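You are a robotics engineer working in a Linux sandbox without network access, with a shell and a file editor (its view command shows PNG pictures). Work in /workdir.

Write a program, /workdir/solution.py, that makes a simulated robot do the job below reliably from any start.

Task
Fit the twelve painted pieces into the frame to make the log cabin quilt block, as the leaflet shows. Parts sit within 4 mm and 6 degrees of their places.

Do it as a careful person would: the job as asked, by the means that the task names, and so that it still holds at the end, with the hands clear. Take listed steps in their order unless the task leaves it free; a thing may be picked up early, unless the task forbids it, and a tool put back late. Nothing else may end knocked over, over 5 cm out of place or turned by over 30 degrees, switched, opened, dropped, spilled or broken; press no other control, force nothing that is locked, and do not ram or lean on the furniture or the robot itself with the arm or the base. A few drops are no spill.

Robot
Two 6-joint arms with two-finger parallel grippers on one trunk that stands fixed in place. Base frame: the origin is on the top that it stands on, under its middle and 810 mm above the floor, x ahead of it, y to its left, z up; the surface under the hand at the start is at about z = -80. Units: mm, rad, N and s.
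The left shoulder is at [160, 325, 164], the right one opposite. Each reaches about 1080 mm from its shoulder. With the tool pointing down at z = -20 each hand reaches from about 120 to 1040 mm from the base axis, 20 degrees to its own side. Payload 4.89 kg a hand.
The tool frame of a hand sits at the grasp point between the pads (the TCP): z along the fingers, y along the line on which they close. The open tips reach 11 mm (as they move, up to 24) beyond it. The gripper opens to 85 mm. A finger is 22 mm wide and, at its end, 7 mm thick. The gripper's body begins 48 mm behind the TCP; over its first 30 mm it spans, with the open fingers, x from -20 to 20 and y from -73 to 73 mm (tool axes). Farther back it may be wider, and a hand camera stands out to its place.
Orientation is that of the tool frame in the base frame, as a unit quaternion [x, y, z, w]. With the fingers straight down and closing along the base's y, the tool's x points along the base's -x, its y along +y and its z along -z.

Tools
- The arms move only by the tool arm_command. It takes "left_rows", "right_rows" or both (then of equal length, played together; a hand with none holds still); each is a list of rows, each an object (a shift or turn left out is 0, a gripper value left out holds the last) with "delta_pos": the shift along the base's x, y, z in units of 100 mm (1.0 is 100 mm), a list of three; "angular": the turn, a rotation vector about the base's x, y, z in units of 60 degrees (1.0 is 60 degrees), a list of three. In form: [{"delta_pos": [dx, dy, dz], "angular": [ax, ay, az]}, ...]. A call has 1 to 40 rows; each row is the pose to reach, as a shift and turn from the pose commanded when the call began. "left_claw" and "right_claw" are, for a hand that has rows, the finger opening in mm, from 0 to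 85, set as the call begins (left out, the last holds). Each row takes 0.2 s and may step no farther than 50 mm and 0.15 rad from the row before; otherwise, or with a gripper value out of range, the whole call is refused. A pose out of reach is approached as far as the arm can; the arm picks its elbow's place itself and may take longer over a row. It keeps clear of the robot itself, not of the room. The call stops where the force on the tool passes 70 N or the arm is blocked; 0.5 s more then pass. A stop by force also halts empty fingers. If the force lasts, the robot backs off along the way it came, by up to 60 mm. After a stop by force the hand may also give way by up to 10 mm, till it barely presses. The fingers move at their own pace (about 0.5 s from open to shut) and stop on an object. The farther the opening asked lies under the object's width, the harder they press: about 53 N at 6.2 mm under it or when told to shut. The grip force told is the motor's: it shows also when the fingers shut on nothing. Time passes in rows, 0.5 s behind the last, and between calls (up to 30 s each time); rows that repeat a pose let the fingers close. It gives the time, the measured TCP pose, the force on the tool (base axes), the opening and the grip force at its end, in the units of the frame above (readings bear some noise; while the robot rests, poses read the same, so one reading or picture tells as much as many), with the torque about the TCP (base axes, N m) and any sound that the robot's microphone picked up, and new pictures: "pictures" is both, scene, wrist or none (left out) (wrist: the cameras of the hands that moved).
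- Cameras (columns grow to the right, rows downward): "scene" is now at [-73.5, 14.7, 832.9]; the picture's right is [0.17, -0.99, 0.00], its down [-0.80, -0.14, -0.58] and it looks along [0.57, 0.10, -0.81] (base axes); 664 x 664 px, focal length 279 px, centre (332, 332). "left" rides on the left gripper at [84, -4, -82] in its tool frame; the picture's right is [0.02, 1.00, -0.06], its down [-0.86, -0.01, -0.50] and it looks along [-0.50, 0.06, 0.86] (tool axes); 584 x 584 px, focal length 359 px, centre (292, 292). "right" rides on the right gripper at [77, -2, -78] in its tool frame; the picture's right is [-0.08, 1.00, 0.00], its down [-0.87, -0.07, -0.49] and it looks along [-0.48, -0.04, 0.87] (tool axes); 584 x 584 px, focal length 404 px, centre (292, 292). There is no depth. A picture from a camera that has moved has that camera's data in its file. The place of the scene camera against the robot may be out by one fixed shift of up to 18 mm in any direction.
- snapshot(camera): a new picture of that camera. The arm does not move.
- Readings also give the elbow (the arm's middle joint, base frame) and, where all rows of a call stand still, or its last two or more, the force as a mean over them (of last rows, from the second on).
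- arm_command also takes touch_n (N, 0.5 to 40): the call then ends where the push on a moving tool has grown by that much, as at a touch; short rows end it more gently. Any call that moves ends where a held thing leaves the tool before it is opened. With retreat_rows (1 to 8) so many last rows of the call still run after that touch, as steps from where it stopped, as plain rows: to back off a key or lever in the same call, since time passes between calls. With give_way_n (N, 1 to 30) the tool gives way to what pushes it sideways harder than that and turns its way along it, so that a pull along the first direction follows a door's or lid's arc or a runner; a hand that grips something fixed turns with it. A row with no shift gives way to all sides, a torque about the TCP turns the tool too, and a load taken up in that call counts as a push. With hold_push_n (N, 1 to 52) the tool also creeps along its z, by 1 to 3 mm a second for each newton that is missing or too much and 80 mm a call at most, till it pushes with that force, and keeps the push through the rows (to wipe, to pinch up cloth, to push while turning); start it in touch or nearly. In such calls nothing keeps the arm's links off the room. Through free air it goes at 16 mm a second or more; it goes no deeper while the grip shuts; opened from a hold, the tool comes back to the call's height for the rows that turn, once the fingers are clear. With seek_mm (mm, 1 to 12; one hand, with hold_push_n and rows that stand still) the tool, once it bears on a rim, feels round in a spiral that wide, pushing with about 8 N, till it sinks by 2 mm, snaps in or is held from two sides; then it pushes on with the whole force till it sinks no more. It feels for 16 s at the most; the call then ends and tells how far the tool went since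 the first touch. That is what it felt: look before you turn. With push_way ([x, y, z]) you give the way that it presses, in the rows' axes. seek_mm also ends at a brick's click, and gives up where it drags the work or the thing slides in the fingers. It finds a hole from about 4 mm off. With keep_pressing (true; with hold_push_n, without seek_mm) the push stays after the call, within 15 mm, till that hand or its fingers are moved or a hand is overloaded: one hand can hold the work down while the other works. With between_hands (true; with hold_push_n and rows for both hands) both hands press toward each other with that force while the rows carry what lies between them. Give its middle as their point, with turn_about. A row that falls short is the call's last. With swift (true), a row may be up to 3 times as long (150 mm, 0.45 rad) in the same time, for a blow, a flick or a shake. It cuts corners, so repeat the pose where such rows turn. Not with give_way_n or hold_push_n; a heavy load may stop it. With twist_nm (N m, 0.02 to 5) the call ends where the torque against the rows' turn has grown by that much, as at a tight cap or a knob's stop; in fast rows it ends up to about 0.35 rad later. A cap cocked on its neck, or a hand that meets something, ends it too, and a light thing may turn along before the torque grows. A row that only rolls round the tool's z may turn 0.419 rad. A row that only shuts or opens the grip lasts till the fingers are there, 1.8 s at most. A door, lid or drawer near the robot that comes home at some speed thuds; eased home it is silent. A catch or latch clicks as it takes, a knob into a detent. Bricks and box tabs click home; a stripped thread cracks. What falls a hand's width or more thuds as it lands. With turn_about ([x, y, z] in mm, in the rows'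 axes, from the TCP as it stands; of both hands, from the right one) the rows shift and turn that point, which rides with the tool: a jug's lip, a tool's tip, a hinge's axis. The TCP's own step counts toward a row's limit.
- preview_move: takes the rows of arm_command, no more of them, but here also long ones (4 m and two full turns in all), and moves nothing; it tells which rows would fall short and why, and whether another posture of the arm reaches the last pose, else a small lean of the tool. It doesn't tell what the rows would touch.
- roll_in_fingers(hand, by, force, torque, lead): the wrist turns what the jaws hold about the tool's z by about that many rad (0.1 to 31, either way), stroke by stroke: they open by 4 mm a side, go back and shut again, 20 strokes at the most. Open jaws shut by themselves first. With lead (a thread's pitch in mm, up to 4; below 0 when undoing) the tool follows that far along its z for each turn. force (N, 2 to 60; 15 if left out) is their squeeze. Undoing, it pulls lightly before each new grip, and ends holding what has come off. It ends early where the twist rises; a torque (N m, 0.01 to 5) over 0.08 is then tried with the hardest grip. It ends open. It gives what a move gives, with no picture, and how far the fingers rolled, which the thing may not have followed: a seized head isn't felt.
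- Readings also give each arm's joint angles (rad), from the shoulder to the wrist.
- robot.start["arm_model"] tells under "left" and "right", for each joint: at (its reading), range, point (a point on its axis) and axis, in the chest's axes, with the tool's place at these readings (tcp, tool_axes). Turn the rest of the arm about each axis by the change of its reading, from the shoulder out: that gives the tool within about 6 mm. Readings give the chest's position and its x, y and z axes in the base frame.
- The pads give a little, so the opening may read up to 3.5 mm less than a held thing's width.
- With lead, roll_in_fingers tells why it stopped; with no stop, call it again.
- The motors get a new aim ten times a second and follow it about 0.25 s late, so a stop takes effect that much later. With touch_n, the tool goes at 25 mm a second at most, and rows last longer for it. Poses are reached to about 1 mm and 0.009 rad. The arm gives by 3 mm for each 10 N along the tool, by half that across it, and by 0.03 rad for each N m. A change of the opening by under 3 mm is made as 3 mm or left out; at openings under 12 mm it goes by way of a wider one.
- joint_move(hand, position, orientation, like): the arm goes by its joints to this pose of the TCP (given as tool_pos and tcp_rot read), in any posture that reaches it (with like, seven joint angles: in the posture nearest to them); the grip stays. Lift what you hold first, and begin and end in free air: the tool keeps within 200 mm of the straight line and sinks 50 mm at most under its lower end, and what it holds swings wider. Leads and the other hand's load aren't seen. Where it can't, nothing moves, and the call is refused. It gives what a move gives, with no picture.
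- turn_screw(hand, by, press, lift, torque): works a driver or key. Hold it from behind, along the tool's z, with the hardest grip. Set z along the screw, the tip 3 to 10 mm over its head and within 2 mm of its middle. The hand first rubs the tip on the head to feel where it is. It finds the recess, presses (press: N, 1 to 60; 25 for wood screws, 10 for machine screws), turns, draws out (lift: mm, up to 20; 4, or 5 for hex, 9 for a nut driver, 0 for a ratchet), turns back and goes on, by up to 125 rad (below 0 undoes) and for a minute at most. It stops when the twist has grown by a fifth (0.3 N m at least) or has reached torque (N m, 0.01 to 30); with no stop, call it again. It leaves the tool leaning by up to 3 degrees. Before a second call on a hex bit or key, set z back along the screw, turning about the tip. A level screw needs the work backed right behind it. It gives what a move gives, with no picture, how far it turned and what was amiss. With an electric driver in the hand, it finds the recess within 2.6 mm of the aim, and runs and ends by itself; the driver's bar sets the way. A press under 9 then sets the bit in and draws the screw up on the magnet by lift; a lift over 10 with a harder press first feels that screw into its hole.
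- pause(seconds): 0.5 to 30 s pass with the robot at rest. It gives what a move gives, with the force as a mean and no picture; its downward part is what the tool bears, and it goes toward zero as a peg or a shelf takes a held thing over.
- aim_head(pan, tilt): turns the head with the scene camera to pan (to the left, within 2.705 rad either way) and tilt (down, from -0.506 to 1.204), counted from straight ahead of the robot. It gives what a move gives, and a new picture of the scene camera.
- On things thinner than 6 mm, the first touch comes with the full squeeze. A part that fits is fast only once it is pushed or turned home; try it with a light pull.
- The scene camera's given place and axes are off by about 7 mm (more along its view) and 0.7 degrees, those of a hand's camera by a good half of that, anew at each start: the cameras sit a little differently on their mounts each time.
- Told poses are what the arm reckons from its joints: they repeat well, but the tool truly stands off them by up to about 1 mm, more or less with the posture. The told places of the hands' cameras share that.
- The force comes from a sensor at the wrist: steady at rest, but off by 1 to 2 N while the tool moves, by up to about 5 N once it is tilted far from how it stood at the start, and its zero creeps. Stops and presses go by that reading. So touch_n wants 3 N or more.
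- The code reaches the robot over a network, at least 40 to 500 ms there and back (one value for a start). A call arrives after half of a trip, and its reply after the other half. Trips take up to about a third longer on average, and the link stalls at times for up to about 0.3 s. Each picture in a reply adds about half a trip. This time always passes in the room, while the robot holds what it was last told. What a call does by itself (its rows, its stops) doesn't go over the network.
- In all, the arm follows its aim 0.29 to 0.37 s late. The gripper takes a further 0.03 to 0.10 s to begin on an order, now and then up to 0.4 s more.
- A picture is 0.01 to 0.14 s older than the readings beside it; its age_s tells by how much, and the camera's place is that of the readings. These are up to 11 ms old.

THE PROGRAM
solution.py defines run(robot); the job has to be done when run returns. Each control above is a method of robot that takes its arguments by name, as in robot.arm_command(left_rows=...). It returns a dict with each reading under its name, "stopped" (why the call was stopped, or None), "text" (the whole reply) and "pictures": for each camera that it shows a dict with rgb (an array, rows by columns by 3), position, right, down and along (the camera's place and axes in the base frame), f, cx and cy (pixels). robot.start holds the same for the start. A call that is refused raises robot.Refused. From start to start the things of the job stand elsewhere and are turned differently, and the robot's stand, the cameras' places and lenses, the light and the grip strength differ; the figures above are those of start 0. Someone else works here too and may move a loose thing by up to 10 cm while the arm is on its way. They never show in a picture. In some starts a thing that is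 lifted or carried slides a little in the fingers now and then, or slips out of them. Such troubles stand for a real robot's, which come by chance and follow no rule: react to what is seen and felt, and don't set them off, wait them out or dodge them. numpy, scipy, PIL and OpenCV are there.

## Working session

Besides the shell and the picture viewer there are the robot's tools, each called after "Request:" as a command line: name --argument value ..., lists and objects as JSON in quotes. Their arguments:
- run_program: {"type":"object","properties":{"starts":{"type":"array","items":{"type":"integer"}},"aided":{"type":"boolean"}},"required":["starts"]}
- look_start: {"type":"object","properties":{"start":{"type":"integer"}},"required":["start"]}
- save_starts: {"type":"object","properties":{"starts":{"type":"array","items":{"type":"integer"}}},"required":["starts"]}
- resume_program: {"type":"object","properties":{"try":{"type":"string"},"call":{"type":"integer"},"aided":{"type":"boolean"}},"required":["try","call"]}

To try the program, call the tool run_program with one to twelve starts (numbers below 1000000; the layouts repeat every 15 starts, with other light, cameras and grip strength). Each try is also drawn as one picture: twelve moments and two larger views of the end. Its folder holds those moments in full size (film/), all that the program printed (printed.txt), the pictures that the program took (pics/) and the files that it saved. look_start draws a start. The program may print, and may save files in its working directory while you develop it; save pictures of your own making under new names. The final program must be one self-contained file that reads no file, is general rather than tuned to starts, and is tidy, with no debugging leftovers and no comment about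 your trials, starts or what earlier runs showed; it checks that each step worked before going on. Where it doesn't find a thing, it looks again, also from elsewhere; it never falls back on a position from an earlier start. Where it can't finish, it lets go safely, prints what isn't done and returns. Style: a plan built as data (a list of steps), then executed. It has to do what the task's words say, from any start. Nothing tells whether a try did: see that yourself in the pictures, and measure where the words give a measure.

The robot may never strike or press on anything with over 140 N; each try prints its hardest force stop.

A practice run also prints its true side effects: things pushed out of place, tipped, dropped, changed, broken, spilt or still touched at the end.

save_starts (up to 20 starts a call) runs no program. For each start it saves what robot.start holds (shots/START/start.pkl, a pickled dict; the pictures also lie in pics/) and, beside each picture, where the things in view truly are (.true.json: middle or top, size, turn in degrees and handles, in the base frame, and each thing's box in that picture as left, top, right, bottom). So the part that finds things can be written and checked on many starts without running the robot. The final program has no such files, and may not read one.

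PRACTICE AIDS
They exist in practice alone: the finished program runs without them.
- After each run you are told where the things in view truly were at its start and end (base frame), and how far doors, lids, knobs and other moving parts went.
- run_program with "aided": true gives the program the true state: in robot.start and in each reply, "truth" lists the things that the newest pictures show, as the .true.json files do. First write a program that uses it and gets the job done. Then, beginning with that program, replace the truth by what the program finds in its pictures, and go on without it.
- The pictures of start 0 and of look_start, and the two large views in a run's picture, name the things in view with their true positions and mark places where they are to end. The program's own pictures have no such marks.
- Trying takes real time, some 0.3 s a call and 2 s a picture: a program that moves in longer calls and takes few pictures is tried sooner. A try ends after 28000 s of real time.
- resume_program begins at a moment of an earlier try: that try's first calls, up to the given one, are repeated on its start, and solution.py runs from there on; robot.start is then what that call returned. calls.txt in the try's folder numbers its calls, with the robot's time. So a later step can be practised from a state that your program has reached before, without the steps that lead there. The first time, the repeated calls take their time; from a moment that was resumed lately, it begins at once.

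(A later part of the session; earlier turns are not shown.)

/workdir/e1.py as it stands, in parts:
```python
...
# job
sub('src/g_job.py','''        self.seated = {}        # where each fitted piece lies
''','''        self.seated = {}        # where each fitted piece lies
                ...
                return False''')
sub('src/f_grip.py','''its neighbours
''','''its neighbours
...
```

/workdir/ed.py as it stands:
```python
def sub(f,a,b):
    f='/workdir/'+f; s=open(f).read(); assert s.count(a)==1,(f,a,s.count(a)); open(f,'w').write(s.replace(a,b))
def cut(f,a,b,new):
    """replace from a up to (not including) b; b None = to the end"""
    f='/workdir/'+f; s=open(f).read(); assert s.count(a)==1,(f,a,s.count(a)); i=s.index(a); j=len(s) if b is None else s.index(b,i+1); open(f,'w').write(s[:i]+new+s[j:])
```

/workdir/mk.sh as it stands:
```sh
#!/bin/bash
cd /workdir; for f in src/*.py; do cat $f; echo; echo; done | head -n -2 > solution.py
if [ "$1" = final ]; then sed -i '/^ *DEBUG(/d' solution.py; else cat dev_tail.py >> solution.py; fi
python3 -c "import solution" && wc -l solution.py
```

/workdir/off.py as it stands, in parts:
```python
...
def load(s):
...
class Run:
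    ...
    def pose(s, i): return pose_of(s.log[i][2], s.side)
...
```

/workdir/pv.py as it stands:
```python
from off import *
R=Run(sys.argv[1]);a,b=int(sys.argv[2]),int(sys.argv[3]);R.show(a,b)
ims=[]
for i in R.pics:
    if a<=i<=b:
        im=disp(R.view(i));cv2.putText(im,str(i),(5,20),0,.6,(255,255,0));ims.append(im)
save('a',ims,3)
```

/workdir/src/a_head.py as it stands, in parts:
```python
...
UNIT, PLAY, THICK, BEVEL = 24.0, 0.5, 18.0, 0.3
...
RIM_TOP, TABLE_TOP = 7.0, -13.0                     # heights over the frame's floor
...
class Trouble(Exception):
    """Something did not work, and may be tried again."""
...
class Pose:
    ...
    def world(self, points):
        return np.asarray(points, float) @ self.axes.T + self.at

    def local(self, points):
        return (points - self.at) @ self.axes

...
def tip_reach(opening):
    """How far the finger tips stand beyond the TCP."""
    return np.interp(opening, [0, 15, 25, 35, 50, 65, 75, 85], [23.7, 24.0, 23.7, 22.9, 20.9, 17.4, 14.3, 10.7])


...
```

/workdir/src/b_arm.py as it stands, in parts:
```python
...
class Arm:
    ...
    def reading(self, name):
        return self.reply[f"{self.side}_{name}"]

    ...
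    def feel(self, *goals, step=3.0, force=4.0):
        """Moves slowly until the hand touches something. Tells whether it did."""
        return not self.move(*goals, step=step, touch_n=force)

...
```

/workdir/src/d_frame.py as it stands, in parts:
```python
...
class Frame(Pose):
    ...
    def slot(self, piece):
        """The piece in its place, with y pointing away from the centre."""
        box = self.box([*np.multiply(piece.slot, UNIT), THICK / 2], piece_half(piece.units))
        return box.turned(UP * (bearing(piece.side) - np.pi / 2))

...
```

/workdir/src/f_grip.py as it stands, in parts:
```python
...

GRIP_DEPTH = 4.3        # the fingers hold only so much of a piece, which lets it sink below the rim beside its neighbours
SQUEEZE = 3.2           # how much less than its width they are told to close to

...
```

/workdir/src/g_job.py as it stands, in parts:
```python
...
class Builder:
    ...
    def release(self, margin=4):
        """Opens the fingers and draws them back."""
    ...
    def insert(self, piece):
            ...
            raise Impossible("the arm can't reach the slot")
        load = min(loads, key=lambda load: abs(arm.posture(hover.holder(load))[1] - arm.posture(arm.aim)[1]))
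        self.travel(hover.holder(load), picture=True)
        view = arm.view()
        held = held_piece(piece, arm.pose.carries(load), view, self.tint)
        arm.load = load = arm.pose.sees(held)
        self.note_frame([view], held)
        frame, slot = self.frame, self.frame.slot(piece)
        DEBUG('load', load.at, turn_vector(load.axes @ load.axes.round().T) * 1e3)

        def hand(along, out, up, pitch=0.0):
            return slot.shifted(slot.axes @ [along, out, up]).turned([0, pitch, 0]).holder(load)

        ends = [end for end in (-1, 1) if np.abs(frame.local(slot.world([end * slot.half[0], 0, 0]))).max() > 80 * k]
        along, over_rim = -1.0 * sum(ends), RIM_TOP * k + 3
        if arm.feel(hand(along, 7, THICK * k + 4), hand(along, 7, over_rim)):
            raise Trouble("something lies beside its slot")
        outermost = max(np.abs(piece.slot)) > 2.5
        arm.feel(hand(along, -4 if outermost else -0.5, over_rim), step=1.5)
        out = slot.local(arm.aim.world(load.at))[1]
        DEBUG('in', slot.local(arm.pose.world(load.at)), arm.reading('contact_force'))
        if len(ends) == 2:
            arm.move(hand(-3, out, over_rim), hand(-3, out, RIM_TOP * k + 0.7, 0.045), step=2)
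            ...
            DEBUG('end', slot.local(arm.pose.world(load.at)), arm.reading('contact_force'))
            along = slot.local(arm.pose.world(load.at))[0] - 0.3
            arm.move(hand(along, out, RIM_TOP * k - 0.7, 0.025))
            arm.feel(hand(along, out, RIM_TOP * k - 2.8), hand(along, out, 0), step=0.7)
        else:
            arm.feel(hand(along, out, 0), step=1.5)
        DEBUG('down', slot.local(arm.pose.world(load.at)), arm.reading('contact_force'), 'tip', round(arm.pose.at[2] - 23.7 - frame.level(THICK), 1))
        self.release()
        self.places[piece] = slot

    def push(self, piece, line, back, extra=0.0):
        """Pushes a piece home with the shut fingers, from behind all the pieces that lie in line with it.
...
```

Request:
run_program --starts '[28,15,21,22,24,27]' --aided true

```text
start 28: the program crashed; ended at 857 s after 269 calls; force stops 0; side effects: none; picture: runs/014_start28/film.png
truly, at the start (base frame, mm): painted square middle [459.0, -250.0, -66.0], turned 147.0 degrees; painted strip middle [667.0, -408.0, -66.0], turned 88.0 degrees; painted strip middle [664.0, -78.0, -66.0], turned 61.0 degrees; painted strip middle [329.0, -90.0, -66.0], turned -11.0 degrees; painted strip middle [895.0, -428.0, -66.0], turned 166.0 degrees; painted strip middle [793.0, -325.0, -66.0], turned 178.0 degrees; painted strip middle [422.0, -117.0, -66.0], turned -116.0 degrees; painted strip middle [776.0, -389.0, -66.0], turned 177.0 degrees; painted strip middle [830.0, -99.0, -66.0], turned 18.0 degrees; painted strip middle [300.0, -166.0, -66.0], turned 172.0 degrees; painted strip middle [375.0, -370.0, -66.0], turned -169.0 degrees; painted strip middle [845.0, -206.0, -66.0], turned -180.0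 degrees; block leaflet middle [533.0, -552.0, 67.0], turned 180.0 degrees; block frame middle [617.0, -238.0, -58.0], turned 179.0 degrees
truly, at the end (base frame, mm): painted square middle [593.0, -224.0, -53.0], turned 178.0 degrees; painted strip middle [605.0, -201.0, -53.0], turned 178.0 degrees; painted strip middle [640.0, -214.0, -53.0], turned 88.0 degrees; painted strip middle [615.0, -248.0, -53.0], turned -2.0 degrees; painted strip middle [569.0, -223.0, -53.0], turned -92.0 degrees; painted strip middle [606.0, -177.0, -53.0], turned 178.0 degrees; painted strip middle [663.0, -214.0, -53.0], turned -92.0 degrees; painted strip middle [614.0, -271.0, -53.0], turned 178.0 degrees; painted strip middle [546.0, -222.0, -53.0], turned 88.0 degrees; painted strip middle [606.0, -153.0, -53.0], turned 179.0 degrees; painted strip middle [686.0, -214.0, -53.0], turned -92.0 degrees; painted strip middle [614.0, -294.0, -53.0], turned 178.0 degrees; block frame middle [616.0, -237.0, -58.0], turned 179.0 degrees; block leaflet middle [533.0, -552.0, 67.0], turned 180.0 degrees
[37] The white strip: it isn't where it was.
[234] The long navy strip: it slipped out of the fingers.
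[243] The long navy strip: it slipped out of the fingers.
[268] The block is complete.
Traceback (most recent call last):
  File "solution.py", line 1533, in run
    if errs: DEBUG('** RESULT', len(errs), 'mm', np.array(errs)[:, 0].round(1), 'deg', np.array(errs)[:, 1].max().round(1), 'tilts', sorted(set(e[2] for e in errs)), 'cpu', round(time.process_time()), 't', r.log[-1][2]['time_s'])
                                                                                                                                                                                                              ~~~~~~~~~~~~^^^^^^^^^^
KeyError: 'time_s'

start 15: the program crashed; ended at 978 s after 343 calls; force stops 0; side effects: none; picture: runs/014_start15/film.png
truly, at the start (base frame, mm): painted square middle [850.0, 310.0, -72.0], turned -171.0 degrees; painted strip middle [566.0, 353.0, -72.0], turned 147.0 degrees; painted strip middle [968.0, 407.0, -72.0], turned -87.0 degrees; painted strip middle [413.0, 277.0, -72.0], turned -167.0 degrees; painted strip middle [996.0, 737.0, -72.0], turned 41.0 degrees; painted strip middle [1027.0, 660.0, -72.0], turned 76.0 degrees; painted strip middle [493.0, 439.0, -72.0], turned -130.0 degrees; painted strip middle [962.0, 498.0, -72.0], turned -138.0 degrees; painted strip middle [850.0, 667.0, -72.0], turned -42.0 degrees; painted strip middle [590.0, 542.0, -72.0], turned -139.0 degrees; painted strip middle [679.0, 187.0, -72.0], turned 75.0 degrees; painted strip middle [913.0, 553.0, -72.0], turned -153.0 degrees; block frame middle [746.0, 429.0, -64.0], turned -139.0 degrees
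truly, at the end (base frame, mm): painted square middle [720.0, 424.0, -59.0], turned -139.0 degrees; painted strip middle [714.0, 447.0, -59.0], turned -139.0 degrees; painted strip middle [746.0, 461.0, -59.0], turned -49.0 degrees; painted strip middle [750.0, 421.0, -59.0], turned -139.0 degrees; painted strip middle [702.0, 409.0, -59.0], turned -49.0 degrees; painted strip middle [699.0, 464.0, -59.0], turned 40.0 degrees; painted strip middle [763.0, 475.0, -59.0], turned -49.0 degrees; painted strip middle [765.0, 404.0, -59.0], turned -139.0 degrees; painted strip middle [685.0, 395.0, -59.0], turned -49.0 degrees; painted strip middle [684.0, 482.0, -59.0], turned -139.0 degrees; painted strip middle [779.0, 490.0, -59.0], turned 131.0 degrees; painted strip middle [780.0, 388.0, -59.0], turned -139.0 degrees; block frame middle [745.0, 429.0, -64.0], turned -139.0 degrees; block leaflet middle [921.0, 146.0, 52.0], turned -130.0 degrees
[222] The short navy strip: it slipped out of the fingers.
[250] The short navy strip: the fingers didn't close on it.
[342] The block is complete.
Traceback (most recent call last):
  File "solution.py", line 1533, in run
    if errs: DEBUG('** RESULT', len(errs), 'mm', np.array(errs)[:, 0].round(1), 'deg', np.array(errs)[:, 1].max().round(1), 'tilts', sorted(set(e[2] for e in errs)), 'cpu', round(time.process_time()), 't', r.log[-1][2]['time_s'])
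                                                                                                                                                                                                              ~~~~~~~~~~~~^^^^^^^^^^
KeyError: 'time_s'

start 21: the program crashed; ended at 717 s after 229 calls; force stops 0; side effects: none; picture: runs/014_start21/film.png
truly, at the start (base frame, mm): painted square middle [572.0, -230.0, -68.0], turned -85.0 degrees; painted strip middle [714.0, -98.0, -68.0], turned 168.0 degrees; painted strip middle [901.0, -297.0, -68.0], turned -151.0 degrees; painted strip middle [580.0, -378.0, -68.0], turned 62.0 degrees; painted strip middle [964.0, -424.0, -68.0], turned -135.0 degrees; painted strip middle [865.0, -91.0, -68.0], turned 164.0 degrees; painted strip middle [441.0, -201.0, -68.0], turned -1.0 degrees; painted strip middle [936.0, -357.0, -68.0], turned 173.0 degrees; painted strip middle [968.0, -165.0, -68.0], turned -168.0 degrees; painted strip middle [603.0, -80.0, -68.0], turned 6.0 degrees; painted strip middle [759.0, -431.0, -68.0], turned -165.0 degrees; painted strip middle [1086.0, -302.0, -68.0], turned -65.0 degrees; block leaflet middle [667.0, -608.0, 65.0], turned -179.0 degrees; block frame middle [740.0, -261.0, -60.0], turned 177.0 degrees
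truly, at the end (base frame, mm): painted square middle [718.0, -247.0, -56.0], turned -93.0 degrees; painted strip middle [730.0, -226.0, -56.0], turned 177.0 degrees; painted strip middle [762.0, -239.0, -56.0], turned -93.0 degrees; painted strip middle [738.0, -270.0, -56.0], turned -3.0 degrees; painted strip middle [696.0, -245.0, -56.0], turned -93.0 degrees; painted strip middle [731.0, -204.0, -56.0], turned 176.0 degrees; painted strip middle [784.0, -240.0, -56.0], turned -93.0 degrees; painted strip middle [737.0, -292.0, -56.0], turned 177.0 degrees; painted strip middle [673.0, -244.0, -56.0], turned 87.0 degrees; painted strip middle [732.0, -181.0, -56.0], turned -3.0 degrees; painted strip middle [806.0, -240.0, -56.0], turned -93.0 degrees; painted strip middle [736.0, -314.0, -56.0], turned -3.0 degrees; block frame middle [739.0, -260.0, -60.0], turned 177.0 degrees; block leaflet middle [667.0, -608.0, 65.0], turned -179.0 degrees
[228] The block is complete.
Traceback (most recent call last):
  File "solution.py", line 1533, in run
    if errs: DEBUG('** RESULT', len(errs), 'mm', np.array(errs)[:, 0].round(1), 'deg', np.array(errs)[:, 1].max().round(1), 'tilts', sorted(set(e[2] for e in errs)), 'cpu', round(time.process_time()), 't', r.log[-1][2]['time_s'])
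                                                                                                                                                                                                              ~~~~~~~~~~~~^^^^^^^^^^
KeyError: 'time_s'

start 22: the program crashed; ended at 780 s after 272 calls; force stops 0; side effects: none; picture: runs/014_start22/film.png
truly, at the start (base frame, mm): painted square middle [760.0, -115.0, -65.0], turned -48.0 degrees; painted strip middle [466.0, -273.0, -65.0], turned 146.0 degrees; painted strip middle [943.0, -326.0, -65.0], turned 33.0 degrees; painted strip middle [486.0, -400.0, -65.0], turned -55.0 degrees; painted strip middle [921.0, -223.0, -65.0], turned -90.0 degrees; painted strip middle [980.0, -574.0, -65.0], turned 21.0 degrees; painted strip middle [541.0, -119.0, -65.0], turned 19.0 degrees; painted strip middle [984.0, -392.0, -65.0], turned 179.0 degrees; painted strip middle [1013.0, -178.0, -65.0], turned -178.0 degrees; painted strip middle [595.0, -237.0, -65.0], turned 122.0 degrees; painted strip middle [553.0, -330.0, -65.0], turned -180.0 degrees; painted strip middle [1086.0, -313.0, -65.0], turned 154.0 degrees; block leaflet middle [681.0, -613.0, 49.0], turned 164.0 degrees; block frame middle [784.0, -296.0, -56.0], turned 178.0 degrees
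truly, at the end (base frame, mm): painted square middle [760.0, -281.0, -52.0], turned -92.0 degrees; painted strip middle [773.0, -257.0, -52.0], turned 178.0 degrees; painted strip middle [809.0, -271.0, -52.0], turned 88.0 degrees; painted strip middle [783.0, -306.0, -52.0], turned -2.0 degrees; painted strip middle [735.0, -280.0, -52.0], turned -92.0 degrees; painted strip middle [773.0, -233.0, -52.0], turned -3.0 degrees; painted strip middle [833.0, -271.0, -52.0], turned 88.0 degrees; painted strip middle [781.0, -330.0, -52.0], turned 178.0 degrees; painted strip middle [710.0, -278.0, -52.0], turned 88.0 degrees; painted strip middle [774.0, -208.0, -52.0], turned 178.0 degrees; painted strip middle [857.0, -271.0, -52.0], turned -92.0 degrees; painted strip middle [781.0, -354.0, -52.0], turned 178.0 degrees; block frame middle [784.0, -295.0, -56.0], turned 178.0 degrees; block leaflet middle [681.0, -613.0, 49.0], turned 164.0 degrees
[271] The block is complete.
Traceback (most recent call last):
  File "solution.py", line 1533, in run
    if errs: DEBUG('** RESULT', len(errs), 'mm', np.array(errs)[:, 0].round(1), 'deg', np.array(errs)[:, 1].max().round(1), 'tilts', sorted(set(e[2] for e in errs)), 'cpu', round(time.process_time()), 't', r.log[-1][2]['time_s'])
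                                                                                                                                                                                                              ~~~~~~~~~~~~^^^^^^^^^^
KeyError: 'time_s'

start 24: the program crashed; ended at 1144 s after 353 calls; force stops 0; side effects: none; picture: runs/014_start24/film.png
truly, at the start (base frame, mm): painted square middle [794.0, -184.0, -59.0], turned -83.0 degrees; painted strip middle [557.0, -374.0, -61.0], turned 119.0 degrees; painted strip middle [696.0, -147.0, -61.0], turned 10.0 degrees; painted strip middle [567.0, -268.0, -61.0], turned 144.0 degrees; painted strip middle [911.0, -392.0, -61.0], turned 174.0 degrees; painted strip middle [731.0, -484.0, -61.0], turned 173.0 degrees; painted strip middle [559.0, -176.0, -61.0], turned -31.0 degrees; painted strip middle [995.0, -468.0, -61.0], turned -165.0 degrees; painted strip middle [1011.0, -238.0, -61.0], turned -59.0 degrees; painted strip middle [403.0, -252.0, -61.0], turned 85.0 degrees; painted strip middle [424.0, -434.0, -61.0], turned 89.0 degrees; painted strip middle [1034.0, -342.0, -61.0], turned -179.0 degrees; block leaflet middle [732.0, -641.0, 70.0], turned 174.0 degrees; block frame middle [739.0, -324.0, -53.0], turned 175.0 degrees
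truly, at the end (base frame, mm): painted square middle [716.0, -309.0, -48.0], turned -95.0 degrees; painted strip middle [729.0, -286.0, -48.0], turned 175.0 degrees; painted strip middle [765.0, -300.0, -48.0], turned 85.0 degrees; painted strip middle [737.0, -334.0, -48.0], turned 175.0 degrees; painted strip middle [691.0, -306.0, -48.0], turned -95.0 degrees; painted strip middle [731.0, -261.0, -48.0], turned 175.0 degrees; painted strip middle [789.0, -302.0, -48.0], turned -95.0 degrees; painted strip middle [735.0, -358.0, -48.0], turned 175.0 degrees; painted strip middle [666.0, -304.0, -48.0], turned -95.0 degrees; painted strip middle [733.0, -236.0, -48.0], turned -5.0 degrees; painted strip middle [813.0, -303.0, -48.0], turned 85.0 degrees; painted strip middle [734.0, -382.0, -48.0], turned 175.0 degrees; block frame middle [739.0, -324.0, -53.0], turned 175.0 degrees; block leaflet middle [732.0, -641.0, 70.0], turned 174.0 degrees
[51] The short light blue strip: it isn't where it was.
[104] The short cream strip: it slipped out of the fingers.
[136] The long cream strip: it slipped out of the fingers.
[145] The long cream strip: it slipped out of the fingers.
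[152] The long cream strip: something is in the fingers' way.
[249] The short grey strip: it slipped out of the fingers.
[261] The long grey strip: it slipped out of the fingers.
[352] The block is complete.
Traceback (most recent call last):
  File "solution.py", line 1533, in run
    if errs: DEBUG('** RESULT', len(errs), 'mm', np.array(errs)[:, 0].round(1), 'deg', np.array(errs)[:, 1].max().round(1), 'tilts', sorted(set(e[2] for e in errs)), 'cpu', round(time.process_time()), 't', r.log[-1][2]['time_s'])
                                                                                                                                                                                                              ~~~~~~~~~~~~^^^^^^^^^^
KeyError: 'time_s'

start 27: the program crashed; ended at 719 s after 250 calls; force stops 0; side effects: none; picture: runs/014_start27/film.png
truly, at the start (base frame, mm): painted square middle [589.0, -407.0, -63.0], turned -25.0 degrees; painted strip middle [516.0, -485.0, -63.0], turned 178.0 degrees; painted strip middle [862.0, -182.0, -63.0], turned -170.0 degrees; painted strip middle [618.0, -304.0, -61.0], turned 92.0 degrees; painted strip middle [787.0, -184.0, -63.0], turned 70.0 degrees; painted strip middle [1050.0, -478.0, -63.0], turned -80.0 degrees; painted strip middle [541.0, -204.0, -63.0], turned -172.0 degrees; painted strip middle [945.0, -497.0, -63.0], turned -153.0 degrees; painted strip middle [933.0, -265.0, -63.0], turned -110.0 degrees; painted strip middle [509.0, -271.0, -63.0], turned 174.0 degrees; painted strip middle [399.0, -382.0, -63.0], turned 125.0 degrees; painted strip middle [1073.0, -266.0, -63.0], turned 166.0 degrees; block leaflet middle [637.0, -650.0, 53.0], turned 177.0 degrees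; block frame middle [746.0, -357.0, -54.0], turned 176.0 degrees
truly, at the end (base frame, mm): painted square middle [722.0, -342.0, -50.0], turned -4.0 degrees; painted strip middle [736.0, -318.0, -50.0], turned 176.0 degrees; painted strip middle [772.0, -333.0, -50.0], turned -94.0 degrees; painted strip middle [745.0, -368.0, -50.0], turned -4.0 degrees; painted strip middle [697.0, -339.0, -50.0], turned 86.0 degrees; painted strip middle [737.0, -293.0, -50.0], turned -5.0 degrees; painted strip middle [796.0, -334.0, -50.0], turned 86.0 degrees; painted strip middle [742.0, -392.0, -50.0], turned 176.0 degrees; painted strip middle [672.0, -337.0, -50.0], turned -94.0 degrees; painted strip middle [739.0, -268.0, -50.0], turned 176.0 degrees; painted strip middle [821.0, -335.0, -50.0], turned 86.0 degrees; painted strip middle [742.0, -416.0, -50.0], turned 176.0 degrees; block frame middle [746.0, -357.0, -54.0], turned 176.0 degrees; block leaflet middle [637.0, -650.0, 53.0], turned 177.0 degrees
[109] The long cream strip: it isn't where it was.
[249] The block is complete.
Traceback (most recent call last):
  File "solution.py", line 1533, in run
    if errs: DEBUG('** RESULT', len(errs), 'mm', np.array(errs)[:, 0].round(1), 'deg', np.array(errs)[:, 1].max().round(1), 'tilts', sorted(set(e[2] for e in errs)), 'cpu', round(time.process_time()), 't', r.log[-1][2]['time_s'])
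                                                                                                                                                                                                              ~~~~~~~~~~~~^^^^^^^^^^
KeyError: 'time_s'
```

```bash
cd /workdir; sed -i "s/r.log\[-1\]\[2\]\['time_s'\]/r.log[-2][2]['time_s']/" dev_tail.py; grep -v "frame moved\| in \[\|held" runs/014_start24/debug.txt | cut -c1-130 | sed -n 1,200p
```

```text
[19] white square [130.65 -67.85 -10.19] 0.268 10.3 []
[25] load [-0.44  0.   28.62] [ 0.04 -4.42 -0.63]
[28] down [-0.34 -0.49  1.16] [0.1, 0.3, 2.2] tip -3.1
[32] white square [-0.32 -0.24  0.  ] 0.0 0.0 []
[34] white strip [-166.27 -102.05  -13.24] 0.985 0.0 []
[40] load [-0.18 -0.13 28.53] [-0.02 -9.23 -0.05]
[43] down [ 0.41 -0.66  4.74] [-0.3, 0.4, 0.8] tip 0.4
[47] white strip [ 0.17 -0.05  0.  ] 0.004 0.0 []
[49] short light blue strip [-147.41  -82.84  -13.24] 1.315 0.0 []
[51] ** The short light blue strip: it isn't where it was.
[55] short light blue strip [-162.03    4.2   -13.24] 1.315 0.0 []
[61] load [-0.02 -0.   28.84] [ 0.   -5.78 -0.86]
[64] down [-0.2   0.31  4.34] [0.4, 0.2, 0.6] tip 0.3
[68] short light blue strip [0.44 1.77 0.  ] 0.081 0.0 []
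[71] pushed [ 6.14 15.56 27.39] 30.0 15.0 1
[74] short light blue strip [-0.04 -0.36  0.  ] 0.006 0.0 []
[76] long light blue strip [175.74 -53.66 -13.24] 0.549 0.0 []
[83] load [ 0.33  0.01 28.35] [ 0.01 -5.44 -0.89]
[86] down [-0.3  -0.57  4.75] [-0.1, -0.3, 1.0] tip 0.2
[90] long light blue strip [-0.12  3.44  0.  ] 0.003 0.0 []
[93] pushed [-0.27 16.16 27.5 ] 30.0 15.0 1
[96] long light blue strip [-0.23 -0.63  0.  ] 0.007 0.0 []
[98] short cream strip [ -68.21 -226.81  -13.24] 1.538 0.0 []
[104] ** The short cream strip: it slipped out of the fingers.
[108]   unseated long light blue strip (array([-2.71,  0.04,  0.01]), np.float64(0.007590954878103677))
[108] short cream strip [ 2.67 10.43  0.  ] 0.048 0.0 []
[111] pushed [47.3  10.67 27.1 ] 54.0 47.4 1
[115] pushed [ 0.35 16.83 27.3 ] 38.0 15.0 1
[118] long light blue strip [-2.65  0.26  0.  ] 0.008 0.0 []
[121] pushed [-47.84  -0.18  27.  ] 54.0 47.4 1
[125] pushed [ 0.22 17.22 27.5 ] 27.0 15.0 1
[128] long light blue strip [-0.21 -0.31  0.  ] 0.006 0.0 []
[130] long cream strip [  17.75 -223.38  -13.24] 0.046 0.0 []
[136] ** The long cream strip: it slipped out of the fingers.
[140] long cream strip [   9.3  -101.54    0.  ] 0.07 0.0 ['long cream strip']
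[145] ** The long cream strip: it slipped out of the fingers.
[149]   unseated short cream strip (array([ 2.72, -0.6 ,  0.  ]), np.float64(0.006338329615476114))
[149] long cream strip [  13.35 -105.9     0.  ] 0.122 0.0 ['long cream strip']
[152] ** The long cream strip: something is in the fingers' way.
[156]   inspect long cream strip 1 [-0.53 19.15 18.34] 244
[158]   inspect long cream strip 1 [-0.25 18.86 18.34] 244
[160] long cream strip [  13.14 -105.62    0.  ] 0.123 0.0 ['long cream strip']
[172] short cream strip [ 2.7  -0.09  0.  ] 0.005 0.0 []
[175] pushed [47.89 -0.   26.81] 54.0 47.4 1
[179] pushed [-0.25 16.   27.41] 27.0 15.0 1
[182] short cream strip [ 0.25 -1.08  0.  ] 0.003 0.0 []
[184] long cream strip [ -95.66 -218.18  -13.24] 0.122 0.0 []
[190] load [ 0.49 -0.09 28.57] [-0.02  0.29 -0.05]
[193] down [ 0.21 -0.32  4.74] [0.1, 0.4, 0.5] tip 0.4
[197] long cream strip [-0.31  1.2   0.  ] 0.002 0.0 []
[199] short blue strip [-106.79 -241.3   -13.24] 1.114 0.0 []
[205] load [ 0.21  0.04 28.53] [-0.   -2.96 -0.26]
[208] down [-0.03 -0.49  4.78] [-0.7, -0.4, 1.1] tip 0.4
[212] short blue strip [ 0.93 -1.63  0.  ] 0.005 0.0 []
[214] long blue strip [-265.7    87.47  -13.24] 0.348 0.0 []
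[221] load [-24.51  -0.06  28.71] [-0.03 -3.13  0.11]
[224] down [-0.6  -0.53  4.15] [0.4, -0.3, 0.9] tip 0.1
[228] long blue strip [-0.35 -0.24  0.  ] 0.01 0.0 []
[230] short grey strip [  93.48 -336.87  -13.24] 0.623 0.0 []
[242] short grey strip [  51.97 -228.45  -13.24] 0.094 0.0 []
[249] ** The short grey strip: it slipped out of the fingers.
[253] short grey strip [0.24 0.26 0.  ] 0.0 0.0 []
[255] long grey strip [-329.75  -42.13  -13.24] 1.57 0.0 []
[261] ** The long grey strip: it slipped out of the fingers.
[265] long grey strip [-208.39  -29.34  -10.44] 1.375 0.0 []
[277] long grey strip [-249.44  -35.17  -13.24] 1.506 0.0 []
[283] load [ 1.44 -0.32 28.13] [ -0.06 -12.16   0.56]
[286] down [ 1.45 -3.14  5.1 ] [-0.3, 1.0, 0.5] tip 0.3
[290] long grey strip [ 3.2  -0.72  0.  ] 0.006 0.0 []
[293] pushed [84.44 -0.86 27.11] 91.0 84.1 1
[297] pushed [ 5.58 16.42 27.31] 26.0 15.0 1
[300] long grey strip [-0.23 -2.31  0.  ] 0.009 0.0 []
[302] short navy strip [ 158.95 -379.65  -13.24] 0.057 0.0 []
[308] load [ 0.34  0.27 28.98] [ 0.04 -0.69  1.06]
[311] down [ 0.72 -2.2   4.43] [-0.1, -0.1, 0.7] tip 0.5
[315] short navy strip [ 0.96 -1.69  0.  ] 0.002 0.0 []
[319] long navy strip [-295.92  -66.44  -13.24] 0.089 0.0 []
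[331] long navy strip [-190.7    52.51  -13.24] 0.351 0.0 []
[337] load [-7.3  -0.31 29.11] [-0.03 -7.52 -0.25]
[341] end [ 2.31 -1.8   7.84] [2.5, -1.6, -1.2]
[343] down [ 2.   -1.98  4.09] [0.4, 0.3, 1.4] tip 0.3
[347]   inspect long navy strip 1 [-0.46 25.56 18.34] 277
[349]   inspect long navy strip 1 [ 0.42 23.73 18.34] 277
[351] long navy strip [ 0.62 -1.87  0.  ] 0.002 0.0 []
[352] ** The block is complete.
```

```bash
cd /workdir && grep -v "frame moved\|held" runs/014_start15/debug.txt | cut -c1-130 | awk -F'[][]' '$2>=170'; grep -v "frame moved\|held" runs/014_start28/debug.txt | cut -c1-130 | awk -F'[][]' '$2>=225'
```

```text
[175] load [ 0.34  0.22 28.15] [ 0.    3.04 -1.4 ]
[177] in [ 0.2  -2.51  9.11] [-1.3, -0.9, 0.3]
[178] down [ 0.08 -2.24  3.91] [-0.1, -0.4, 1.1] tip -0.0
[182]   inspect short grey strip 1 [23.41 -0.64 16.71] 255
[184]   inspect short grey strip 1 [22.27 -0.06 16.72] 255
[186] short grey strip [ 0.2  -0.77 -0.17] 0.103 5.9 []
[189] pushed [ 0.2  14.79 26.36] 21.0 13.9 1
[192]   inspect short grey strip 1 [22.41  0.28 16.71] 255
[194]   inspect short grey strip 1 [21.68 -0.35 16.71] 255
[196] short grey strip [ 0.44 -1.53  0.  ] 0.002 0.0 []
[198] long grey strip [-33.01 108.44 -12.07] 0.002 0.0 []
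[204] load [ 1.73 -0.13 27.62] [ -0.03 -11.52   5.9 ]
[206] in [ 0.34 -2.23  9.46] [-1.3, 1.7, 0.6]
[207] down [ 0.67 -1.83  4.66] [-0.3, 0.5, 1.1] tip 0.2
[211] long grey strip [ 1.62 -1.94  0.  ] 0.012 0.0 []
[213] short navy strip [ 162.38 -275.96  -12.07] 0.968 0.0 []
[220] load [-0.45  0.11 29.04] [0.02 0.05 1.99]
[222] ** The short navy strip: it slipped out of the fingers.
[226]   inspect short navy strip 1 [-22.4   -2.99  19.79] 266
[228] short navy strip [0.85 0.21 3.65] 0.276 15.8 []
[231] pushed [ 5.59 20.52 26.76] 25.0 13.9 1
[234] short navy strip [ 0.5  -0.42  3.75] 0.204 11.7 []
[237] pushed [ 5.5  20.67 26.36] 25.0 13.9 1
[240] short navy strip [0.67 0.41 3.2 ] 0.295 16.9 []
[243] pushed [ 5.41 20.8  26.76] 25.0 13.9 1
[246] short navy strip [0.37 0.07 3.61] 0.277 15.9 []
[250] ** The short navy strip: the fingers didn't close on it.
[254] short navy strip [0.29 1.06 3.72] 0.346 19.8 []
[257] pushed [ 5.77 20.59 26.67] 26.0 13.9 1
[260] short navy strip [ 0.25 -0.07  3.73] 0.239 13.7 []
[263] pushed [ 5.75 21.02 26.17] 25.0 13.9 1
[266] short navy strip [0.16 0.02 3.71] 0.258 14.8 []
[269] pushed [ 5.35 20.66 26.77] 25.0 13.9 1
[272] short navy strip [0.38 0.5  3.43] 0.314 18.0 []
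[278] short navy strip [12.05  0.82  3.3 ] 0.352 20.1 ['short navy strip']
[291] short navy strip [-86.67  95.6  -12.07] 0.257 0.0 []
[298] load [ 0.46  0.17 28.12] [0.01 0.56 1.33]
[300] in [ 1.27 -0.91  9.75] [1.6, 1.2, -0.1]
[301] down [ 1.7  -0.49  3.86] [-0.1, -0.2, 0.7] tip -0.1
[305] short navy strip [ 1.21 -1.65  0.  ] 0.001 0.0 []
[307] long navy strip [-208.48  -40.87  -12.07] 0.246 0.0 []
[313] load [ 0.21 -0.29 28.56] [-0.03 -2.21 -3.92]
[315] in [ 0.05 -1.77  9.42] [0.9, -0.3, -0.2]
[317] end [ 0.77 -1.9   7.44] [1.5, 0.2, -0.2]
[319] down [ 0.44 -1.55  3.42] [0.5, 0.6, 0.8] tip -0.1
[323]   inspect long navy strip 1 [ 0.23 23.54 16.71] 277
[325]   inspect long navy strip 1 [ 0.07 21.98 16.71] 277
[327] long navy strip [ 1.43 -1.89  3.14] 0.094 5.4 []
[330] pushed [88.55 -1.74 26.28] 94.0 87.9 1
[334] pushed [-0.14 15.48 26.38] 25.0 13.9 1
[337]   inspect long navy strip 1 [ 0.   22.32 16.72] 277
[339]   inspect long navy strip 1 [ 0.02 21.65 16.71] 277
[341] long navy strip [-0.31 -1.49  0.  ] 0.001 0.0 []
[342] ** The block is complete.
[226] short navy strip [ 0.5  -1.81  0.  ] 0.007 0.0 []
[228] long navy strip [-228.44  -96.1   -12.72] 0.032 0.0 []
[234] ** The long navy strip: it slipped out of the fingers.
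[238] long navy strip [-104.04  -42.64   11.33] 0.299 17.1 ['long navy strip']
[243] ** The long navy strip: it slipped out of the fingers.
[247] long navy strip [-104.61  -40.81   10.72] 0.302 17.2 ['long navy strip']
[253] load [ 0.13  0.17 28.61] [ 0.01 -1.12 -0.55]
[255] in [-0.37 -2.32  9.72] [-0.5, -2.7, 1.2]
[257] end [ 0.74 -2.62  7.05] [-1.0, -2.1, 1.4]
[259] down [ 0.6  -2.71  3.82] [0.7, -3.4, 0.8] tip -0.1
[263]   inspect long navy strip 1 [-0.   24.84 17.62] 277
[265]   inspect long navy strip 1 [ 0.43 22.93 17.62] 277
[267] long navy strip [ 0.39 -1.94  0.  ] 0.002 0.0 []
[268] ** The block is complete.
```

```bash
cd /workdir && cat > t21.py <<'E'
from off import *
for name in ('014_start24','014_start28','014_start15'):
    R=Run(name); t0=None
    for i,(n,k,r) in enumerate(R.log[:-1]):
        if i and r[R.side+'_finger_force']>8 and R.log[i-1][2][R.side+'_finger_force']<8 and r[R.side+'_width']>10: t0=r['time_s'];i0=i
        if i and r['stopped'] and 'held thing' in r['stopped']:
            print(name,i,i-i0,round(r['time_s']-t0,1),r['stopped'][:18],len(k[R.side+'_rows']),'force',R.log[i0][2][R.side+'_finger_force'],R.log[i-1][2][R.side+'_finger_force'],R.log[i0][2][R.side+'_width'],r[R.side+'_width'])
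print(R.log[222][2]['text'])
E
python3 t21.py; python3 pv.py 014_start24 139 152 | cut -c1-150
```

```text
014_start24 104 2 6.4 stopped in row 15  15 force 24.6 24.1 23.9 19.2
014_start24 136 2 5.0 stopped in row 7 ( 14 force 24.0 23.9 23.9 19.2
014_start24 145 1 2.2 stopped in row 7 ( 7 force 37.3 37.3 26.0 20.5
014_start24 261 2 5.3 stopped in row 9 ( 19 force 23.6 23.3 23.9 19.2
014_start28 234 2 5.0 stopped in row 10  15 force 19.8 20.0 23.2 20.0
014_start28 243 1 1.4 stopped in row 4 ( 7 force 14.3 14.3 22.1 20.0
time_s: 621.9
left_tool_pos: [780.3, 487.9, -21.1]
left_tcp_rot: [0.415, 0.91, 0.002, 0.0]
left_contact_force: [-0.2, 0.2, 0.5]
left_ft_torque: [-0.03, -0.05, -0.01]
left_width: 18.0
left_finger_force: 0.0
left_joint angles: [-0.279, 0.791, 0.0, 1.445, 2.238, 1.574, -1.136]
left_elbow: [351.9, 496.9, 463.0]
right_tool_pos: [296.0, -147.6, 269.4]
right_tcp_rot: [0.0, 1.0, 0.0, 0.0]
right_contact_force: [0.0, 0.8, 0.2]
right_ft_torque: [-0.1, 0.0, -0.02]
right_width: 85.2
right_finger_force: 0.1
right_joint angles: [0.475, -0.372, 0.0, 2.066, 1.695, 1.571, 0.476]
right_elbow: [-81.1, -483.9, 559.9]
left joints allow a turn about the tool's z of: [1.92, -4.189]
chest position: [0.1, -0.1, 163.9]
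chest axes: [[1.0, 0.0, 0.0], [0.0, 1.0, 0.0], [0.0, 0.0, 1.0]]
head pan, tilt: [0.215, 0.834]
stopped in row 10 (left hand): the force on the tool changed by as much as was asked; the commanded pose now lies on the row's line, as far along as the tool got
139 448.3 6 {'right_claw': 85.0} [ 41.31 -44.17 154.88] [-0.1 -2. ] [0.4, -1.0, 0.2] 85.2 0.1  *
140 450.9 6 {'right_claw': 85.0} [-24.7   80.12 154.68] [ 0. -0.] [0.2, 0.5, 0.1] 85.2 0.0  *
141 457.6 6 {} [-33.49  66.15  73.57] [370.24 123.66] [-0.6, -0.1, 0.3] 85.2 0.2  
142 459.7 4 {'right_claw': 31.7} [-33.28  66.06  39.07] [370.24 123.66] [0.4, 0.4, 0.3] 31.6 0.1  *
143 464.1 15 {'touch_n': 4.0} [-28.73  56.39  11.67] [370.24 123.66] [0.2, 0.8, -0.1] 31.6 0.0  
144 466.2 4 {'right_claw': 20.7} [-28.62  56.29  11.77] [370.24 123.66] [0.0, 0.4, 0.2] 26.0 37.3  
145 468.4 7 {} [-29.09  56.51  59.24] [367.91 121.31] [0.1, 0.3, 0.3] 20.5 0.1 stopped in row 7 (right hand): the held thing left the tool; the comma 
146 470.5 4 {'right_claw': 28.5} [-29.08  56.51  59.54] [367.8  121.69] [-0.2, 0.6, 0.4] 28.5 0.1  
147 473.3 8 {} [-32.86  65.25 116.94] [367.8  121.69] [0.4, 0.1, 0.1] 28.5 0.1  
148 475.6 6 {'right_claw': 85.0} [ 36.95 -46.31 160.09] [4.14 1.69] [0.5, 0.1, -0.4] 84.9 0.2  *
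149 478.2 6 {'right_claw': 85.0} [-22.25  80.36 159.48] [-2.15 -1.84] [-0.4, 0.3, -0.4] 84.9 0.1  *
150 484.5 6 {} [-42.39  61.59  71.72] [ 73.61 341.87] [-1.3, 0.6, 0.6] 84.9 0.1  
151 486.5 4 {'right_claw': 28.9} [-42.96  62.    36.9 ] [ 71.42 340.12] [-0.6, 0.2, 1.1] 29.1 0.1  *
152 490.8 15 {'touch_n': 4.0} [-33.97  61.2   10.9 ] [ 71.08 340.23] [-1.0, 0.1, 1.1] 29.1 0.0 stopped in row 15 (right hand): the force on the tool c
```

View /workdir/v/a.png

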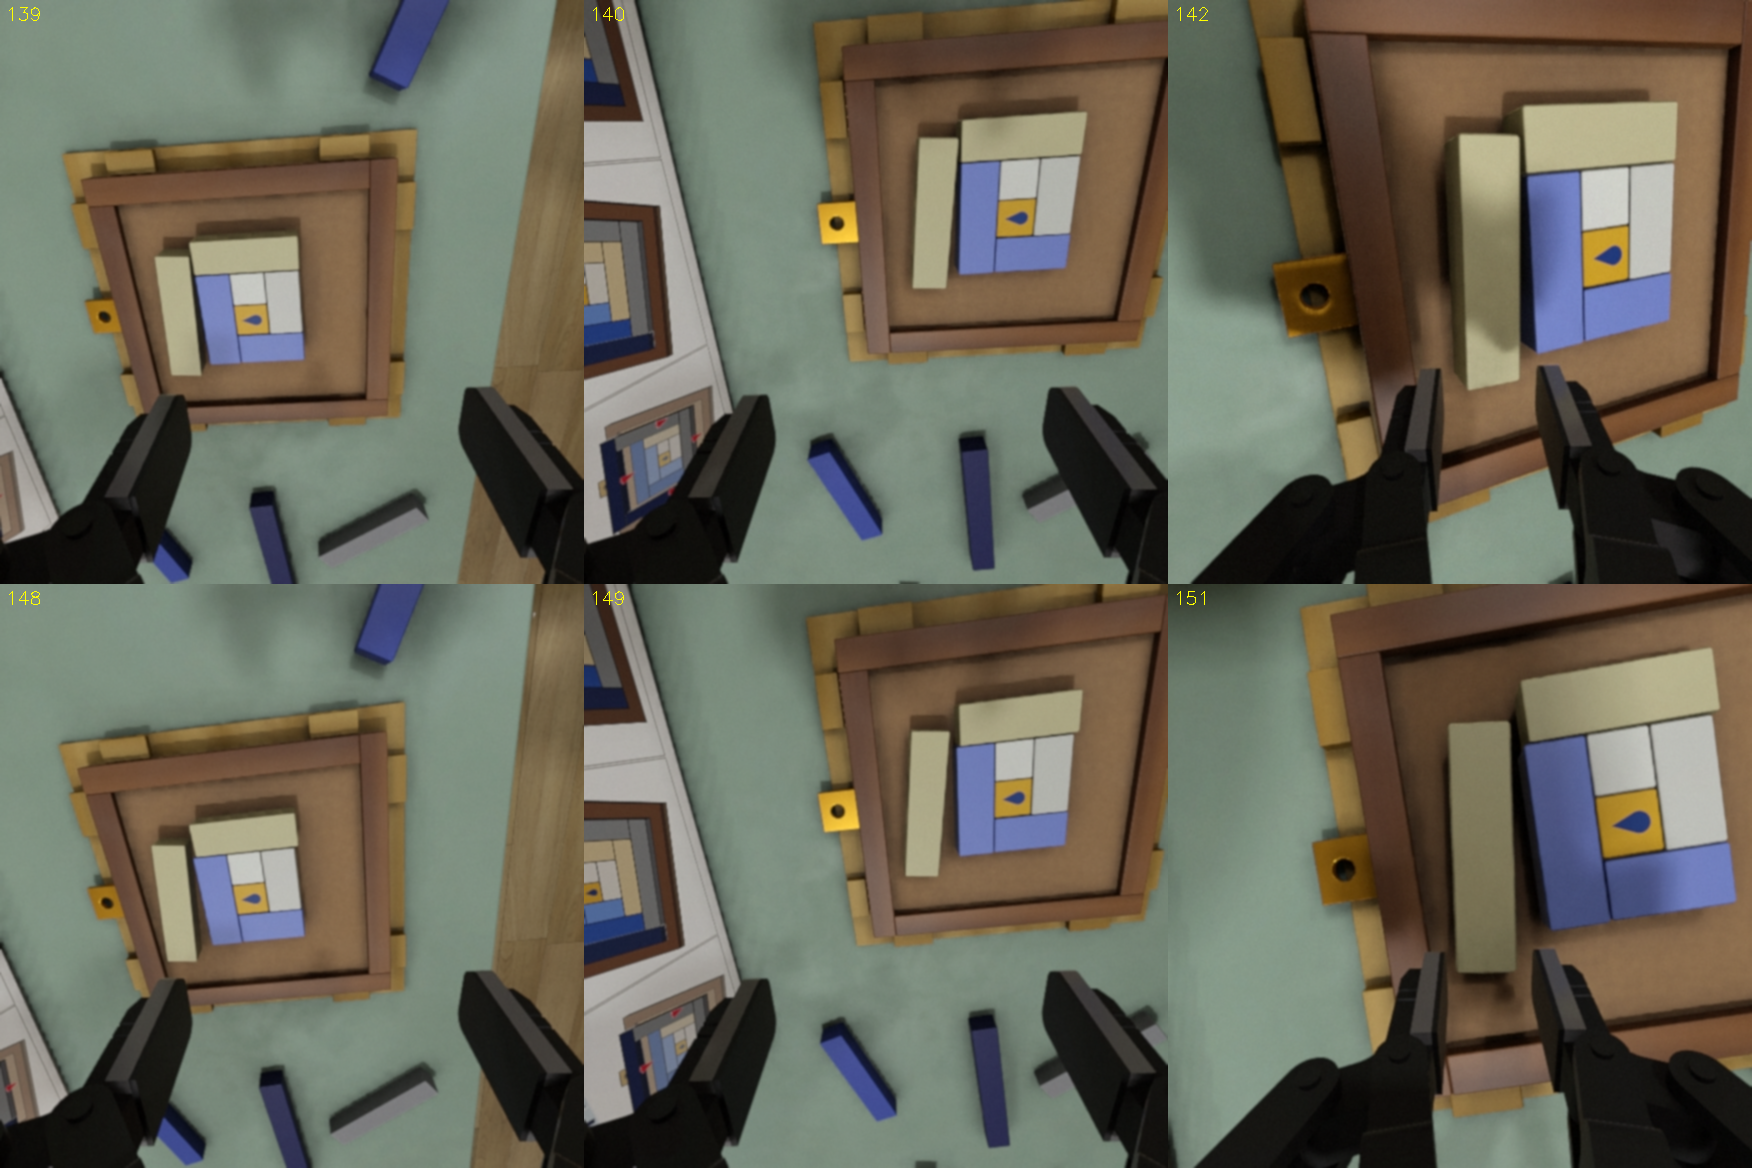

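```bash
cd /workdir && cp -r src src_v2 && cat > e2.py <<'E'
from ed import *
sub('src/f_grip.py','GRIP_DEPTH = 4.3 ','GRIP_DEPTH = 11.5 ')
cut('src/g_job.py','''        along, over_rim = -1.0''','''        self.places[piece] = slot

    def push''','''        depth = tip_reach(UNIT) + load.half[2] - load.at[2]
        along, over_rim = -1.0 * sum(ends), max(RIM_TOP * k + 3, depth + 1.5)
        if arm.feel(hand(along, 7, THICK * k + 4), hand(along, 7, over_rim)):
            raise Trouble("something lies beside its slot")
        outermost = max(np.abs(piece.slot)) > 2.5
        arm.feel(hand(along, -2.5 if outermost else -0.5, over_rim), step=1.5)
        DEBUG('in', slot.local(arm.pose.world(load.at)), arm.reading('contact_force'))
        self.release(0.8)
''')
sub('src/g_job.py','''        DEBUG('load', load.at''','''        DEBUG('true load', min(((arm.pose.local(np.array(t['centre'])), t['tilt']) for t in arm.reply['truth']), key=lambda t: np.linalg.norm(t[0])))
        DEBUG('load', load.at''')
sub('src/f_grip.py','SQUEEZE = 3.2','SQUEEZE = 4.2')
E
python3 e2.py; ./mk.sh
```

```text
1524 solution.py
```

Request:
run_program --starts '[28,15,24]' --aided true

```text
start 28: the program ran to its end; ended at 863 s after 261 calls; force stops 0; side effects: none; picture: runs/015_start28/film.png
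truly, at the start (base frame, mm): painted square middle [459.0, -250.0, -66.0], turned 147.0 degrees; painted strip middle [667.0, -408.0, -66.0], turned 88.0 degrees; painted strip middle [664.0, -78.0, -66.0], turned 61.0 degrees; painted strip middle [329.0, -90.0, -66.0], turned -11.0 degrees; painted strip middle [895.0, -428.0, -66.0], turned 166.0 degrees; painted strip middle [793.0, -325.0, -66.0], turned 178.0 degrees; painted strip middle [422.0, -117.0, -66.0], turned -116.0 degrees; painted strip middle [776.0, -389.0, -66.0], turned 177.0 degrees; painted strip middle [830.0, -99.0, -66.0], turned 18.0 degrees; painted strip middle [300.0, -166.0, -66.0], turned 172.0 degrees; painted strip middle [375.0, -370.0, -66.0], turned -169.0 degrees; painted strip middle [845.0, -206.0, -66.0], turned -180.0 degrees; block leaflet middle [533.0, -552.0, 67.0], turned 180.0 degrees; block frame middle [617.0, -238.0, -58.0], turned 179.0 degrees
truly, at the end (base frame, mm): painted square middle [593.0, -225.0, -53.0], turned 179.0 degrees; painted strip middle [606.0, -202.0, -53.0], turned 179.0 degrees; painted strip middle [640.0, -214.0, -53.0], turned 89.0 degrees; painted strip middle [616.0, -248.0, -53.0], turned -1.0 degrees; painted strip middle [570.0, -224.0, -53.0], turned -92.0 degrees; painted strip middle [606.0, -178.0, -53.0], turned 178.0 degrees; painted strip middle [663.0, -214.0, -53.0], turned -91.0 degrees; painted strip middle [615.0, -271.0, -53.0], turned 179.0 degrees; painted strip middle [546.0, -223.0, -53.0], turned 89.0 degrees; painted strip middle [606.0, -154.0, -53.0], turned 178.0 degrees; painted strip middle [687.0, -214.0, -53.0], turned -92.0 degrees; painted strip middle [615.0, -296.0, -53.0], turned 179.0 degrees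; block frame middle [616.0, -238.0, -58.0], turned 179.0 degrees; block leaflet middle [533.0, -552.0, 67.0], turned 180.0 degrees
[60] The short light blue strip: it isn't where it was.
[260] The block is complete.

start 15: the program ran to its end; ended at 701 s after 249 calls; force stops 0; side effects: none; picture: runs/015_start15/film.png
truly, at the start (base frame, mm): painted square middle [850.0, 310.0, -72.0], turned -171.0 degrees; painted strip middle [566.0, 353.0, -72.0], turned 147.0 degrees; painted strip middle [968.0, 407.0, -72.0], turned -87.0 degrees; painted strip middle [413.0, 277.0, -72.0], turned -167.0 degrees; painted strip middle [996.0, 737.0, -72.0], turned 41.0 degrees; painted strip middle [1027.0, 660.0, -72.0], turned 76.0 degrees; painted strip middle [493.0, 439.0, -72.0], turned -130.0 degrees; painted strip middle [962.0, 498.0, -72.0], turned -138.0 degrees; painted strip middle [850.0, 667.0, -72.0], turned -42.0 degrees; painted strip middle [590.0, 542.0, -72.0], turned -139.0 degrees; painted strip middle [679.0, 187.0, -72.0], turned 75.0 degrees; painted strip middle [913.0, 553.0, -72.0], turned -153.0 degrees; block frame middle [746.0, 429.0, -64.0], turned -139.0 degrees
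truly, at the end (base frame, mm): painted square middle [721.0, 423.0, -59.0], turned -139.0 degrees; painted strip middle [715.0, 447.0, -59.0], turned -139.0 degrees; painted strip middle [747.0, 460.0, -59.0], turned -49.0 degrees; painted strip middle [752.0, 421.0, -59.0], turned -139.0 degrees; painted strip middle [704.0, 409.0, -59.0], turned -49.0 degrees; painted strip middle [700.0, 464.0, -59.0], turned 40.0 degrees; painted strip middle [763.0, 475.0, -59.0], turned -49.0 degrees; painted strip middle [766.0, 404.0, -59.0], turned -139.0 degrees; painted strip middle [686.0, 394.0, -59.0], turned -49.0 degrees; painted strip middle [685.0, 481.0, -59.0], turned -139.0 degrees; painted strip middle [781.0, 490.0, -59.0], turned 131.0 degrees; painted strip middle [781.0, 386.0, -59.0], turned -139.0 degrees; block frame middle [745.0, 428.0, -64.0], turned -139.0 degrees; block leaflet middle [921.0, 146.0, 52.0], turned -130.0 degrees
[248] The block is complete.

start 24: the program ran to its end; ended at 444 s after 100 calls; force stops 0; side effects: lc light1 on the floor; picture: runs/015_start24/film.png
truly, at the start (base frame, mm): painted square middle [794.0, -184.0, -59.0], turned -83.0 degrees; painted strip middle [557.0, -374.0, -61.0], turned 119.0 degrees; painted strip middle [696.0, -147.0, -61.0], turned 10.0 degrees; painted strip middle [567.0, -268.0, -61.0], turned 144.0 degrees; painted strip middle [911.0, -392.0, -61.0], turned 174.0 degrees; painted strip middle [731.0, -484.0, -61.0], turned 173.0 degrees; painted strip middle [559.0, -176.0, -61.0], turned -31.0 degrees; painted strip middle [995.0, -468.0, -61.0], turned -165.0 degrees; painted strip middle [1011.0, -238.0, -61.0], turned -59.0 degrees; painted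 strip middle [403.0, -252.0, -61.0], turned 85.0 degrees; painted strip middle [424.0, -434.0, -61.0], turned 89.0 degrees; painted strip middle [1034.0, -342.0, -61.0], turned -179.0 degrees; block leaflet middle [732.0, -641.0, 70.0], turned 174.0 degrees; block frame middle [739.0, -324.0, -53.0], turned 175.0 degrees
truly, at the end (base frame, mm): painted square middle [330.0, 318.0, -788.0], turned 162.0 degrees; painted strip middle [557.0, -374.0, -61.0], turned 119.0 degrees; painted strip middle [696.0, -147.0, -61.0], turned 10.0 degrees; painted strip middle [567.0, -268.0, -61.0], turned 144.0 degrees; painted strip middle [911.0, -392.0, -61.0], turned 174.0 degrees; painted strip middle [731.0, -484.0, -61.0], turned 173.0 degrees; painted strip middle [559.0, -176.0, -61.0], turned -31.0 degrees; painted strip middle [995.0, -468.0, -61.0], turned -165.0 degrees; painted strip middle [1011.0, -238.0, -61.0], turned -59.0 degrees; painted strip middle [403.0, -252.0, -61.0], turned 85.0 degrees; painted strip middle [424.0, -434.0, -61.0], turned 89.0 degrees; painted strip middle [1034.0, -342.0, -61.0], turned -179.0 degrees
[25] The white square: it slipped out of the fingers.
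[99] Stopped: the white square is nowhere to be seen. Not done: fit the white square, fit the white strip, fit the
```

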